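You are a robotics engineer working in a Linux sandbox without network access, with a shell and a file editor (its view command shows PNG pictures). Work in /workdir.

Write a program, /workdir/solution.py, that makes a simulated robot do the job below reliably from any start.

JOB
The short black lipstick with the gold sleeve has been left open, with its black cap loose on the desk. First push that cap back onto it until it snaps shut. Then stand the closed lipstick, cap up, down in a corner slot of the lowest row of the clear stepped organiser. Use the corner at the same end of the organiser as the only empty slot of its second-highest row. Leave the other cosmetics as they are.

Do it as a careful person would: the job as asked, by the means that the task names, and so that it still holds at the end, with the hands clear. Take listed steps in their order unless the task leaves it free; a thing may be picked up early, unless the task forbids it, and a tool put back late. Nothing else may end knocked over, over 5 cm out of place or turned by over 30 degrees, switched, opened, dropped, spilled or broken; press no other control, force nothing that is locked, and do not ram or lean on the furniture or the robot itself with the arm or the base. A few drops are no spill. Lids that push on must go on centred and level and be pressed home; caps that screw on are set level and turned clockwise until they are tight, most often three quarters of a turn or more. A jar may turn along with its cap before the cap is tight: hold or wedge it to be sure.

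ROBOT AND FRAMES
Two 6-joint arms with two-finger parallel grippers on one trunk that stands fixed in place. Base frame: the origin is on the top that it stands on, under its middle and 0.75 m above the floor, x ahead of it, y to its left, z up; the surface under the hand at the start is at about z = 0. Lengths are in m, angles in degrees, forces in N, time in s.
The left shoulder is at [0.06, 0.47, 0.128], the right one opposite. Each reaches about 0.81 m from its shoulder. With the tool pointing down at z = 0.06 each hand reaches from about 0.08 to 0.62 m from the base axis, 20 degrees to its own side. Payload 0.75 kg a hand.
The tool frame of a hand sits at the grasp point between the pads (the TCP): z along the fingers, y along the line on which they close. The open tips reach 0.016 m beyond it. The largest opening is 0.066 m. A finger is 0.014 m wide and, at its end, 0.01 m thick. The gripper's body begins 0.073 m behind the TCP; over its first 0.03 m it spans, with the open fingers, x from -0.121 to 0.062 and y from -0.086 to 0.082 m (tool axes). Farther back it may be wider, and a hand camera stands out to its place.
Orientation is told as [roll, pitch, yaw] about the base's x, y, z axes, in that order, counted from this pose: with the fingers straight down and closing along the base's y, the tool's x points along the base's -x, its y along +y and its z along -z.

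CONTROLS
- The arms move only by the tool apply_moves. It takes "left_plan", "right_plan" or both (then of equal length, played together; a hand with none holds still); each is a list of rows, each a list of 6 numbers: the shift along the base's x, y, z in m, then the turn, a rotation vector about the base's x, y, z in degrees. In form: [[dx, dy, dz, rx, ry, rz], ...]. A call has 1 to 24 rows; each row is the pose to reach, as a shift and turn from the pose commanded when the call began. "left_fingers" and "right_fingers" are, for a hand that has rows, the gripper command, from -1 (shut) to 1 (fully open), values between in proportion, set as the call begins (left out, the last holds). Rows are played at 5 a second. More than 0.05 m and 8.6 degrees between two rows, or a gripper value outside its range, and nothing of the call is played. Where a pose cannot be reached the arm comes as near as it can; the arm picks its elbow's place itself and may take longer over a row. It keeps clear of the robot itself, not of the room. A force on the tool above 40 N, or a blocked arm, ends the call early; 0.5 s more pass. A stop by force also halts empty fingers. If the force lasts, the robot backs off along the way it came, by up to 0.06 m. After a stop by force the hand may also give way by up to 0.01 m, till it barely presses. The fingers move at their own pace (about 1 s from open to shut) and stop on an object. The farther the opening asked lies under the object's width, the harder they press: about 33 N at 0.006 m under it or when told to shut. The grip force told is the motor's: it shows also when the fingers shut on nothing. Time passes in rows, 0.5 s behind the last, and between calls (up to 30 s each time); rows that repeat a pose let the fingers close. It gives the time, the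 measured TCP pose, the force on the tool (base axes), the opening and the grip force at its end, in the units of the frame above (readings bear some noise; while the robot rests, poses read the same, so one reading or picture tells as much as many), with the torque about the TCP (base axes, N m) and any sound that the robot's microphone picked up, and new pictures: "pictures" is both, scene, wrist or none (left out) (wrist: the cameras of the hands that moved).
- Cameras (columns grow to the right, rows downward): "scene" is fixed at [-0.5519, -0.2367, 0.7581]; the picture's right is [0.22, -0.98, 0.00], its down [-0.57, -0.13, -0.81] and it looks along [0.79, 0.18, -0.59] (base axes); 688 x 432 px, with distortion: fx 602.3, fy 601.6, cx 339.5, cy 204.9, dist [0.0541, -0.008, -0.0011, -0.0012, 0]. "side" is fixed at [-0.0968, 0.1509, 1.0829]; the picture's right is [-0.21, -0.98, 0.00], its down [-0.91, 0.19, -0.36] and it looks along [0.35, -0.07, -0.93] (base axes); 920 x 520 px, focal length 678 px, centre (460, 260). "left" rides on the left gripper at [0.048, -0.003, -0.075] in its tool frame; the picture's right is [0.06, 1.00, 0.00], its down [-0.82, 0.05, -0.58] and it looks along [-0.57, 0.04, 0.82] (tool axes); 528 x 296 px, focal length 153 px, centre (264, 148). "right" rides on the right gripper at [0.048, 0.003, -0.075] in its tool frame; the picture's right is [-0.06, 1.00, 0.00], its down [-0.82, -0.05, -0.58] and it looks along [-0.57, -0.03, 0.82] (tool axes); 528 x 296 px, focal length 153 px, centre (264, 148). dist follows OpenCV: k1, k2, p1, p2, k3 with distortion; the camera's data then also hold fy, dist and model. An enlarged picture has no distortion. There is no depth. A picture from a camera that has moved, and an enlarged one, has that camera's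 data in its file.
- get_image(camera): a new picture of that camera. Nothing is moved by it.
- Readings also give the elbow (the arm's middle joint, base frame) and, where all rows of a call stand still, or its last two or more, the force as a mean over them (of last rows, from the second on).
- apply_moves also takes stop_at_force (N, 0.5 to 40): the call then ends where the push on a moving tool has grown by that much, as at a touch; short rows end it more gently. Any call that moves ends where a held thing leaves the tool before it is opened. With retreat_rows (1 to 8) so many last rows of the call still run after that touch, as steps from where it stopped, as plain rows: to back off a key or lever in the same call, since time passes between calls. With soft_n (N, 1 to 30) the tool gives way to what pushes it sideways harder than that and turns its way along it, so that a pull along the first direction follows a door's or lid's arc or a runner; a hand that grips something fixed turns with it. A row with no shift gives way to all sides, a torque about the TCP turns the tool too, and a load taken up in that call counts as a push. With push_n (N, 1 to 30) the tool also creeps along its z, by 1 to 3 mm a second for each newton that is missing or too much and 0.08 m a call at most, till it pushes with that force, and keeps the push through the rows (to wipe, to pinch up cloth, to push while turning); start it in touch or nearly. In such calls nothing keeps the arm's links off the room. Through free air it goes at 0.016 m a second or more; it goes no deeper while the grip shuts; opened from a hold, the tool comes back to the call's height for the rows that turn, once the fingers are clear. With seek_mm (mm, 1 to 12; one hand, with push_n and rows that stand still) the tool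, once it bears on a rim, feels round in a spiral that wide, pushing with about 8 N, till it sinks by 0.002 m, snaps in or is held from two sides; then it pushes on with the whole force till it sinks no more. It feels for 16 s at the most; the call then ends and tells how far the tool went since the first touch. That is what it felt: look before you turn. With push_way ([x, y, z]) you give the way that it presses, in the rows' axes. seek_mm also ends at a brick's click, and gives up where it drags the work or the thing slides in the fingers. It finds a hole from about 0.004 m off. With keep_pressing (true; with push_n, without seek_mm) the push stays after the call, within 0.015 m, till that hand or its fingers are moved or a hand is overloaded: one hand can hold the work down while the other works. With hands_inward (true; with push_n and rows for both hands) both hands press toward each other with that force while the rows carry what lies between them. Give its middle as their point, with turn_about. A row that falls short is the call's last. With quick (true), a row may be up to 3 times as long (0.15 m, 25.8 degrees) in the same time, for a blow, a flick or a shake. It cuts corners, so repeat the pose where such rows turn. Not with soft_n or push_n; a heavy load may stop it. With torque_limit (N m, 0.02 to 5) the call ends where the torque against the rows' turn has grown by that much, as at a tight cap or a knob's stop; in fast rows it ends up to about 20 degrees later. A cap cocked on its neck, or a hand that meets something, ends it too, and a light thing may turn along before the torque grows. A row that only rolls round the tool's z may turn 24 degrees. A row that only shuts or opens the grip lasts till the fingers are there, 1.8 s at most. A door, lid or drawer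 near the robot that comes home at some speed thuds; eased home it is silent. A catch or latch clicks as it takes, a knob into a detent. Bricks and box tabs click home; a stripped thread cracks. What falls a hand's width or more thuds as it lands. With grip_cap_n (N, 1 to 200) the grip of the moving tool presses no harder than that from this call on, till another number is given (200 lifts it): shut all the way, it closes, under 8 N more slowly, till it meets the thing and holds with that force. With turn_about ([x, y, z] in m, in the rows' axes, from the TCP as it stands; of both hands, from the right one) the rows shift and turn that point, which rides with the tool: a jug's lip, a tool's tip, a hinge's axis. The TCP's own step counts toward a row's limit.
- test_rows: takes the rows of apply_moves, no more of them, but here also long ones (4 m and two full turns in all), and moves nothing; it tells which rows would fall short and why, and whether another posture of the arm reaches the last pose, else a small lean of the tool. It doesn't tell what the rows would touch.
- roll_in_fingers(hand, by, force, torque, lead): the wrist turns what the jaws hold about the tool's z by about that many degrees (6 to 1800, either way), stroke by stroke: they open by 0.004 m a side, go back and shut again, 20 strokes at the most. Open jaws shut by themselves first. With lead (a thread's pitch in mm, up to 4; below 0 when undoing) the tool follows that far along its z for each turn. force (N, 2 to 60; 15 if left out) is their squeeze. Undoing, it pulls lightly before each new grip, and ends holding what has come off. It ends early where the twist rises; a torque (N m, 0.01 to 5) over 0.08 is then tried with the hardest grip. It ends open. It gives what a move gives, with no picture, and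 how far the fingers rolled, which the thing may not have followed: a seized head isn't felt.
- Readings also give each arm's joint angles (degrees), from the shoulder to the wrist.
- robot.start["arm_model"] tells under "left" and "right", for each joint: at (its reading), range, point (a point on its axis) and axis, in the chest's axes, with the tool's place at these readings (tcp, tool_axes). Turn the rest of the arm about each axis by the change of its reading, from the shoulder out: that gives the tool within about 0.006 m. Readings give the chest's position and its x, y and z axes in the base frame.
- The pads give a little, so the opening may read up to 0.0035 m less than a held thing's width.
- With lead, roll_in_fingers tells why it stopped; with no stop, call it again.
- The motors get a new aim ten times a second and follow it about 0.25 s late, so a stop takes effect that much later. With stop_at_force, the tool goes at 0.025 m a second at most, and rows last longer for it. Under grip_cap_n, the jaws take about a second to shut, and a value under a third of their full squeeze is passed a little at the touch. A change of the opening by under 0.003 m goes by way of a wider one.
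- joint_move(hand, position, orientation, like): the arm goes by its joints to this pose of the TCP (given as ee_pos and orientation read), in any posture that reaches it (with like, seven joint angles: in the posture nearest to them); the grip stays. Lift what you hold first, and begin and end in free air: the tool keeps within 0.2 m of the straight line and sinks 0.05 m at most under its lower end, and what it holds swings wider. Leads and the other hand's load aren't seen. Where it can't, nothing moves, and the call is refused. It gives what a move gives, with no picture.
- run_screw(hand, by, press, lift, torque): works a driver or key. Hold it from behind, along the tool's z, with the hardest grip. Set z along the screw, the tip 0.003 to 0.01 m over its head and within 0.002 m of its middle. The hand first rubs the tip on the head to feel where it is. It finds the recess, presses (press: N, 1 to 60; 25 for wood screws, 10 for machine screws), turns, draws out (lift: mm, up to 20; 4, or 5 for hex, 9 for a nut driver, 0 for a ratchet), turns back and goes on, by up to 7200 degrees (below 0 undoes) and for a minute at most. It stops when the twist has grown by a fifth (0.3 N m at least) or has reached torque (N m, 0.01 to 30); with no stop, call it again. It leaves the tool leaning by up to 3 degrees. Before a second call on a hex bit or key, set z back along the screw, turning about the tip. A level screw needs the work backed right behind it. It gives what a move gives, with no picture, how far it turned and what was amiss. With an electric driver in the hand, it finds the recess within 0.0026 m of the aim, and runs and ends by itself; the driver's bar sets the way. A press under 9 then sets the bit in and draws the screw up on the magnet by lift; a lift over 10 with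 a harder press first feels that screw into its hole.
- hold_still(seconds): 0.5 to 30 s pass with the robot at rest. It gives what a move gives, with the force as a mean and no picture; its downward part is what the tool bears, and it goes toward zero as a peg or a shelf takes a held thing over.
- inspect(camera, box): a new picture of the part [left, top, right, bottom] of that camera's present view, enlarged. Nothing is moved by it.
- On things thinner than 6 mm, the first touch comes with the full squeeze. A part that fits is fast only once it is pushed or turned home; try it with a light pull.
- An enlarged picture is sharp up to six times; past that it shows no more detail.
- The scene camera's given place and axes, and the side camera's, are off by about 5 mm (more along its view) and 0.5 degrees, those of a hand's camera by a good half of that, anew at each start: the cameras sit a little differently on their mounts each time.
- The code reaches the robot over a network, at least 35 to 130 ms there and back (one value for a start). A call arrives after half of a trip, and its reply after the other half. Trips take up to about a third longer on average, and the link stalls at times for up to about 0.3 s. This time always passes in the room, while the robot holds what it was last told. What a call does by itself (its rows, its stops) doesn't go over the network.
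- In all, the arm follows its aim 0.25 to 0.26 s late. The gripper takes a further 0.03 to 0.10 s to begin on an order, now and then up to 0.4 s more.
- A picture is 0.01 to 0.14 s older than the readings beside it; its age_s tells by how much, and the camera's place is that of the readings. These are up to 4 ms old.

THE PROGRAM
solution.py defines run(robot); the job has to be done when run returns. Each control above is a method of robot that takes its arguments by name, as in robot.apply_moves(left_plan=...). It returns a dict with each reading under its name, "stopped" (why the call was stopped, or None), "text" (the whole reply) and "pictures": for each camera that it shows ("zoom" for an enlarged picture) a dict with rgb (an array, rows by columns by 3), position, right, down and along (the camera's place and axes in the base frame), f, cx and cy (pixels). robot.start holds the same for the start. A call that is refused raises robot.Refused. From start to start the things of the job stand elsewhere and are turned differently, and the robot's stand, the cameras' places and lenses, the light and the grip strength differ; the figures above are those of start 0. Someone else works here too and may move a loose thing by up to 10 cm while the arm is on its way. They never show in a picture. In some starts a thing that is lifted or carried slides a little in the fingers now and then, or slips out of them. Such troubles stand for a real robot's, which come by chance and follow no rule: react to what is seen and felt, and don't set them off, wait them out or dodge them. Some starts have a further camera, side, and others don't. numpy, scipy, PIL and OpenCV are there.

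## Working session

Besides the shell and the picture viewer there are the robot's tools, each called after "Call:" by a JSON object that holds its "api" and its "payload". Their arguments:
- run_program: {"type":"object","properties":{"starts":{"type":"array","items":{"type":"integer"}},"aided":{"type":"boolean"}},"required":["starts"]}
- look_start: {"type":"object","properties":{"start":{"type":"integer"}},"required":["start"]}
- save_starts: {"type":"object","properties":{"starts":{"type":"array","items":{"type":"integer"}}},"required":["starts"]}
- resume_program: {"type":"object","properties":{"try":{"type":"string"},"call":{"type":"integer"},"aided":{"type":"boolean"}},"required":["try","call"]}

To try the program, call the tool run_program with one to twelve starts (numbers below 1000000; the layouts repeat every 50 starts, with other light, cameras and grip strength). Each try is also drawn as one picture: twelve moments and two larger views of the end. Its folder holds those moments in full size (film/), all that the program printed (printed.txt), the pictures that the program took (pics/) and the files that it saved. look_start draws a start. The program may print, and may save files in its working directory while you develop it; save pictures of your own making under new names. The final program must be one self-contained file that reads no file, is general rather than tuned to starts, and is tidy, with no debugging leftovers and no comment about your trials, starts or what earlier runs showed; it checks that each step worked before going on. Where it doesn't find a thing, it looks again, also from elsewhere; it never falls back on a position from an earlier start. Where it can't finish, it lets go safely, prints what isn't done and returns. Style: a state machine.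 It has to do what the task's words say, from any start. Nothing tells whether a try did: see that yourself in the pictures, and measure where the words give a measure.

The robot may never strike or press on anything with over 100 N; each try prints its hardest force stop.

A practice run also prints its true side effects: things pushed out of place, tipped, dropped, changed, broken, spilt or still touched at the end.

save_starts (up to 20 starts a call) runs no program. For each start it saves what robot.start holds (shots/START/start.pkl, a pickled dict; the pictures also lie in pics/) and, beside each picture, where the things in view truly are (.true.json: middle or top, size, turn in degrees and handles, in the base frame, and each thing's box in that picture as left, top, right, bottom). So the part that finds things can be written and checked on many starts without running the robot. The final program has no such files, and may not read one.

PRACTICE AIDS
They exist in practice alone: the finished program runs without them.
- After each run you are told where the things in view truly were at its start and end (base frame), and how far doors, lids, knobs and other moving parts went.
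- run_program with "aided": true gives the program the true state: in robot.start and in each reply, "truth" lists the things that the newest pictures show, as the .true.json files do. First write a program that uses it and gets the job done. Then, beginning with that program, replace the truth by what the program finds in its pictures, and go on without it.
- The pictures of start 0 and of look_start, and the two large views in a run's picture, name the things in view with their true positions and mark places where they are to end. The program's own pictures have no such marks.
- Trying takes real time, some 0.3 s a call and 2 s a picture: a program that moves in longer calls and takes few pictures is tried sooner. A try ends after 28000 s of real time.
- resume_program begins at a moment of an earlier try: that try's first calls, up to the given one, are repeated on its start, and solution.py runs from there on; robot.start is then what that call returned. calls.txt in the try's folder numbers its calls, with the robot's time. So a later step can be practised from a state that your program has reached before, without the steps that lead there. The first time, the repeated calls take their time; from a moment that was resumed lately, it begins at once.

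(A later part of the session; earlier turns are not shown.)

```bash
cd /workdir && cat p6_job.py
```

```text
# ---------------------------------------------------------------- the job

HOOK_TILT = 20.0
DESK = np.array([0.2, -0.15, 0.0])  # the middle of the desk in the right hand's reach
REST = Pose(np.array([0.3, -0.42, 0.25]), tool_axes(0))
VANTAGES = [Pose(np.array(place), tool_axes(yaw, -10))
            for place, yaw in (([0.24, -0.18, 0.22], 0), ([0.14, -0.24, 0.2], 75),
                               ([0.18, -0.12, 0.2], -60), ([0.08, -0.2, 0.2], 0))]


class Job:
    """A state machine: each state takes one step, checks it and returns the next state."""

    MOST_SETBACKS = 12

    def __init__(self, robot):
        self.robot, self.hand = robot, Hand(robot, "right")
        self.cameras = [name for name in ("scene", "side") if name in robot.start["pictures"]]
        self.organiser = self.column = None
        self.lipstick = self.yaw = self.upright = self.drift = None

    @property
    def snapped(self):
        return "snap" in self.hand.heard

    def run(self):
        state, setbacks = self.make_way, 0
        while state:
            try:
                state = state()
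            except (Setback, self.robot.Refused) as setback:
                print(f"{state.__name__}: {setback}")
                setbacks += 1
                state = self.recover if setbacks <= self.MOST_SETBACKS else self.give_up

    # Looking around.

    def views(self):
        """Wide pictures, each with the means to enlarge it: first from here, then from elsewhere."""
        hand = self.hand
        for place in (None, REST, *VANTAGES):
            if place:
                hand.travel(place, 0.2)
            for name in self.cameras if place is None or place is REST else ():
                view = View(self.robot.get_image(camera=name)["pictures"][name])
                yield view, partial(enlarge, self.robot, name, view)
            yield hand.look(), hand.zoom

    def find(self, *models):
        """The first of these things that is seen standing on the desk, as (model, pose)."""
        for view, zoom in self.views():
            for model in models:
                for guess in model.search(view, Pose(DESK), 0.3, count=4):
                    close = zoom([guess.p, guess.at(model.height)], 20 * MM)
                    for place in model.search(close, guess, 8 * MM):
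                        if fit(close, model, place, slack=3 * MM, tilt=3)[1] > 0.8:
                            return model, place
        raise Setback(f"the {models[0].name} is nowhere to be seen")

    def bare_spots(self):
        """Places that suit the hand and where a picture shows nothing; last, the load's own."""
        waist = self.hand.joint_points[0] * [1, 1, 0]
        spots = sorted((waist + radius * rotation(np.radians(bearing) * UP)[:, 0]
                        for radius in (0.25, 0.28) for bearing in range(60, 101, 8)),
                       key=lambda spot: norm(spot - self.hand.pose.p))
        patch = np.array(list(product(range(-44, 45, 2), range(-44, 45, 2), [0]))) * MM
        patch = patch[norm(patch) < 45 * MM]
        for view, _ in self.views():
            shade = np.log(view.grey + 12)
            detail = np.abs(cv2.GaussianBlur(shade, (0, 0), 1.5) - cv2.GaussianBlur(shade, (0, 0), 4))
            for spot in spots:
                pixels = view.project(spot + patch)
                lit = sample(view.grey, pixels).min() > 0.7 * np.median(view.grey)
                if view.shows(pixels).all() and lit and sample(detail, pixels).max() < 0.06:
                    yield spot
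        yield self.hand.origin

    def first_yaw(self, place, held, steps):
        """A yaw at which the held thing can be brought over the place at these heights and tilts."""
        for yaw in self.hand.yaws(place, widest=90):
            if self.hand.can_reach([holding(held, place + z * UP, yaw, UP, tilt) for z, tilt in steps], 18 * MM):
                return yaw
        return None

    def capping_yaw(self, place):
        held = self.hand.held if self.hand.load is CAP else usual_hold(CAP)
        return self.first_yaw(place, held, ((0.1, 0), (OPEN_HEIGHT + 15 * MM, HOOK_TILT),
                                            (OPEN_HEIGHT, HOOK_TILT), (BASE_HEIGHT, 0)))

    # States: getting ready.

    def make_way(self):
        """Takes the left hand off the working side."""
        left = Arm(self.robot, "left")
        if left.pose.p[1] < 0.3:
            left.travel(Pose(REST.p * [1, -1, 1], REST.R), 0.19)
        self.hand.reset_command()
        return self.choose_slot

    def choose_slot(self):
        """Finds the organiser and reads from its second-highest row which corner is meant."""
        hand = self.hand
        for view, _ in self.views():
            rough = find_organiser(view, DESK + [0.1, 0, 0], 0.3, range(0, 360, 3))
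            for x in (-0.02, 0.01) if rough else ():
                place = rough.world(np.array([x, 0, 0.2]))
                hand.travel(Pose(place, tool_axes(rough.heading, LEAN)), 0.2)
                close = hand.zoom(rough.world(rim_points([-1, ROWS], [0, COLUMNS])), 35 * MM)
                found = find_organiser(close, rough.p, 0.05, rough.heading + np.arange(-9, 10, 3),
                                       (-0.01, 0.0, 0.01), 5, hand.cover(close), least=0.75)
                if found and self.column is None:
                    self.column = corner_column(close, found)
                if found and self.column is not None:
                    self.organiser = found
                    return self.take_stock
        raise Setback("the organiser's empty slot cannot be made out")

    def take_stock(self):
        """Decides from what is in the hand and on the desk what has to be done next."""
        hand = self.hand
        if self.organiser is None:
            return self.choose_slot
        if hand.load is OPEN or hand.load and not hand.holds_well:
            return self.set_down
        if hand.load is CLOSED:
            return self.carry
        model, self.lipstick = self.find(OPEN) if hand.load else self.find(OPEN, CLOSED)
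        if model is CLOSED:
            hand.grip(CLOSED, self.lipstick)
            return self.press
        self.yaw = self.capping_yaw(self.lipstick.p)
        if self.yaw is None:
            return self.set_down if hand.load else self.take_lipstick
        return self.bring_cap if hand.load else self.take_cap

    def take_lipstick(self):
        """Picks up an open lipstick that stands where the hand has no room to cap it."""
        self.hand.grip(OPEN, self.lipstick, self.find(CAP)[1])
        self.hand.rise(30 * MM)
        self.hand.measure_load()
        return self.set_down

    def set_down(self):
        """Stands the held thing on a bare part of the desk."""
        hand = self.hand
        for spot in self.bare_spots():
            yaw = self.first_yaw(spot, hand.held, ((0.08, 0), (0, 0)))
            if yaw is not None:
                break
        else:
            raise Setback("there is no room on the desk")
        hand.travel(holding(hand.held, spot + 25 * MM * UP, yaw), 0.08 + hand.load.grip)
        with suppress(Setback):
            hand.measure_load()
        hand.move(holding(hand.held, spot + 12 * MM * UP, yaw), step=0.008, free=False)
        hand.push(-UP, 3, 12)
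        hand.release()
        hand.rise(80 * MM)
        return self.take_stock

    # States: capping.

    def take_cap(self):
        hand = self.hand
        hand.grip(CAP, self.find(CAP)[1], self.lipstick)
        hand.rise(80 * MM)
        hand.measure_load()
        return self.take_stock

    def bring_cap(self):
        """Brings the cap over the lipstick and tilts it; notes how that shifts what the arm reads."""
        hand = self.hand
        hand.travel(look_pose(self.lipstick.at(OPEN_HEIGHT / 2), self.yaw), TRAVEL_HEIGHT)
        hand.measure_load()
        self.lipstick = hand.spot(OPEN, self.lipstick, 45 * MM)
        for x, tilt in ((0, 0), (4, HOOK_TILT)):
            before = self.lipstick
            self.put_cap(self.mouth(), x, 16, tilt, step=10 * MM)
            self.lipstick = hand.spot(OPEN, self.lipstick, 12 * MM)
        self.drift = (self.lipstick.p - before.p) / HOOK_TILT
        return self.hook

    def mouth(self):
        """The frame at the top of the sleeve, with x toward the hand's camera."""
        up = self.lipstick.axis
        facing = unit(across(tool_axes(self.yaw)[:, 0], up))
        return Pose(self.lipstick.at(OPEN_HEIGHT), np.c_[facing, np.cross(up, facing), up])

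    def put_cap(self, mouth, x, z, tilt, **options):
        foot = mouth.world(np.array([x, 0, z]) * MM)
        self.hand.move(holding(self.hand.held, foot, self.yaw, mouth.axis, tilt), **options)

    def cap_offset(self):
        """Where the cap's opening is, in mm from the top of the sleeve, by one picture of both."""
        hand = self.hand
        view = hand.zoom([self.lipstick.p, hand.thing.at(10 * MM)], 12 * MM)
        hand.follow_load(view)
        (foot, axes), sideways = self.lipstick, self.mouth().R[:, 1]
        leaning = [Pose(foot, rotation(np.radians(by) * sideways) @ axes) for by in (0, -4, 4)]
        self.lipstick, share = best_fit(view, OPEN, leaning, hand.cover(view))
        if share < 0.6:
            raise Setback("the lipstick has moved")
        return self.mouth().local(hand.held.out_of(hand.pose_in(view)).p) / MM

    def hook(self):
        """Lowers the tilted cap's low lip in front of the sleeve and draws it back against it."""
        hand = self.hand
        self.put_cap(self.mouth(), 4.5, 4.5, HOOK_TILT, step=4 * MM)
        for _ in range(10):
            miss = [4, 0, 0.7] - self.cap_offset()
            if (np.abs(miss) < [1.5, 0.6, 0.8]).all():
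                break
            miss[2] += 1.5 * (abs(miss[1]) > 1.2)
            hand.nudge(hand.thing.p, self.mouth().R @ miss * MM)
        else:
            raise Setback("the cap would not line up with the sleeve")
        self.upright = self.mouth().R
        hand.nudge(hand.thing.p, self.upright[:, 0] * (miss[0] - 6.5) * MM, free=False)
        if self.cap_offset()[0] < -1.2:
            raise Setback("the cap's lip passed over the sleeve")
        return self.slide_on

    def slide_on(self):
        """Rights the cap about its hooked lip and slides it down the sleeve."""
        depth, last_tilt = 0, HOOK_TILT
        for x, farther, tilt in ((-2.5, 1.3, 20), (-2, 1.5, 13), (-1, 2.2, 6), *[(0, 4, 0)] * 5):
            foot = self.lipstick.p + (tilt - last_tilt) * self.drift
            mouth = Pose(foot + OPEN_HEIGHT * self.upright[:, 2], self.upright)
            self.put_cap(mouth, x, -depth - farther, tilt, step=2 * MM, free=False)
            offset = self.cap_offset()
            if norm(offset[:2]) > 2.5 or offset[0] < -1.2 or last_tilt == 0 and offset[2] > -0.5:
                break
            depth, last_tilt = max(-offset[2], 0.7), tilt
            if depth > 8:
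                self.put_cap(self.mouth(), 0, -20, 0, step=2 * MM, free=False)
                return self.press
        raise Setback("the cap did not go over the sleeve")

    def press(self):
        """Presses the cap home, then lifts by it: the lipstick has to come along, at full length."""
        hand = self.hand
        for force in (12, 20, 28):
            hand.push(-hand.thing.axis, force, 10)
            if self.snapped:
                break
        hand.rise(45 * MM)
        hand.measure_load(CLOSED)
        return self.take_stock

    # States: putting it away.

    def slot(self):
        """The frame on the floor of the chosen slot."""
        x, y, _ = rim_points(0.5, self.column + 0.5)[0]
        return Pose(self.organiser.world(np.array([x, y, SLOT_FLOOR])), self.organiser.R)

    def over_slot(self, height):
        """The tool's pose with the lipstick over the slot, and its body turned off the tall things."""
        slot = self.slot()
        yaw = slot.heading + (20 if self.column else -20)
        return holding(self.hand.held, slot.at(height), yaw, slot.axis)

    def slot_view(self, margin):
        inward = -3 if self.column else 3
        corner = rim_points([0, 2], [self.column + 0.5, self.column + 0.5 + inward])
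        return self.hand.zoom(self.organiser.world(corner), margin)

    def find_slot_again(self):
        """Finds the organiser anew after a longer move, which shifts what the arm reads."""
        view, known = self.slot_view(40 * MM), self.organiser
        found = find_organiser(view, known.p, 18 * MM, known.heading + np.arange(-6, 7, 3),
                               (-0.008, 0.0, 0.008), 5, self.hand.cover(view), 0.4)
        if found is None:
            self.organiser = None
            raise Setback("the organiser is not where it was")
        self.organiser = found
        return view

    def carry(self):
        """Carries the closed lipstick to above the slot, held so that it arrives upright below."""
        hand = self.hand
        for height in (125 * MM, 65 * MM):
            pose = self.over_slot(height)
            hand.travel(pose, pose.p[2])
            hand.measure_load()
            self.find_slot_again()
        slot, low = self.slot(), hand.solve(self.over_slot(8 * MM))
        hand.move(hand.nudged(low, slot.at(8 * MM), 35 * MM * slot.axis), step=5 * MM)
        return self.lower

    def slot_offset(self):
        """Where the lipstick's foot is from the middle of the slot's floor, by one picture of both."""
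        hand = self.hand
        view = self.slot_view(18 * MM)
        hand.follow_load(view)
        near = [self.organiser.shifted(self.organiser.R @ side * 5 * MM) for side in (0 * UP, *SIDES)]
        organiser, share = best_fit(view, LOW_RIMS, near, hand.cover(view), tilt=3)
        if share < 0.7:
            raise Setback("the slot is lost from sight")
        self.organiser = organiser
        return self.slot().local(hand.held.out_of(hand.pose_in(view)).p)

    def lower(self):
        """Lowers the lipstick into the slot, centring it on the way, and sets it on the floor."""
        hand, aimed_at = self.hand, np.inf
        for _ in range(14):
            offset = self.slot_offset()
            height, aside = offset[2], norm(offset[:2])
            if height > max(aimed_at + 7 * MM, 8 * MM):
                break
            landed = height < 1.5 * MM or aimed_at + 1.5 * MM < height < 5 * MM
            if landed and aside < 3.5 * MM:
                return self.let_go
            centred = aside < (1.3 if height > 25 * MM else 2 if height > 8 * MM else 3.5) * MM
            down = min(height + 0.5 * MM, 13 * MM) if centred else 0
            aimed_at = height - down
            hand.nudge(hand.thing.p, -self.organiser.R @ np.r_[0.8 * offset[:2], down], free=height > 35 * MM)
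        raise Setback("the lipstick would not go down into the slot")

    def let_go(self):
        """Lets go, draws back and sees that the lipstick stands in the slot."""
        hand = self.hand
        hand.release()
        for lift in (45 * MM, 20 * MM, 20 * MM):
            hand.rise(lift)
            lipstick, share = fit(self.find_slot_again(), CLOSED, self.slot(), slack=4 * MM)
            if share > 0.5 and (np.abs(self.slot().local(lipstick.p)) < np.array([5, 5, 9]) * MM).all():
                return self.finish
        raise Setback("the lipstick does not stand in the slot")

    def finish(self):
        print("Done: the lipstick is capped and stands in the corner slot.")
        with suppress(Setback, self.robot.Refused):
            self.hand.travel(REST, 0.2)

    # States: when something went wrong.

    def recover(self):
        """Draws back and checks what the hand still holds."""
        hand = self.hand
        if hand.pose.p[2] < 0.11:
            hand.rise(50 * MM)
        hand.reset_command()
        if hand.load is None:
            return self.take_stock
        for model in (CLOSED, CAP) if hand.load is CAP else (hand.load,):
            with suppress(Setback):
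                hand.measure_load(model)
                return self.take_stock
            if hand.load is None:
                return self.take_stock
        return self.set_down

    def give_up(self):
        """Puts down what the hand holds and takes the hand away."""
        print("Not done: the lipstick is", "capped, but not" if self.snapped else "neither capped nor",
              "in its slot.")
        for _ in range(3):
            with suppress(Setback, self.robot.Refused):
                self.hand.rise(30 * MM)
                if self.hand.load:
                    self.set_down()
                self.hand.travel(REST, 0.2)
                return


def run(robot):
    Job(robot).run()
```

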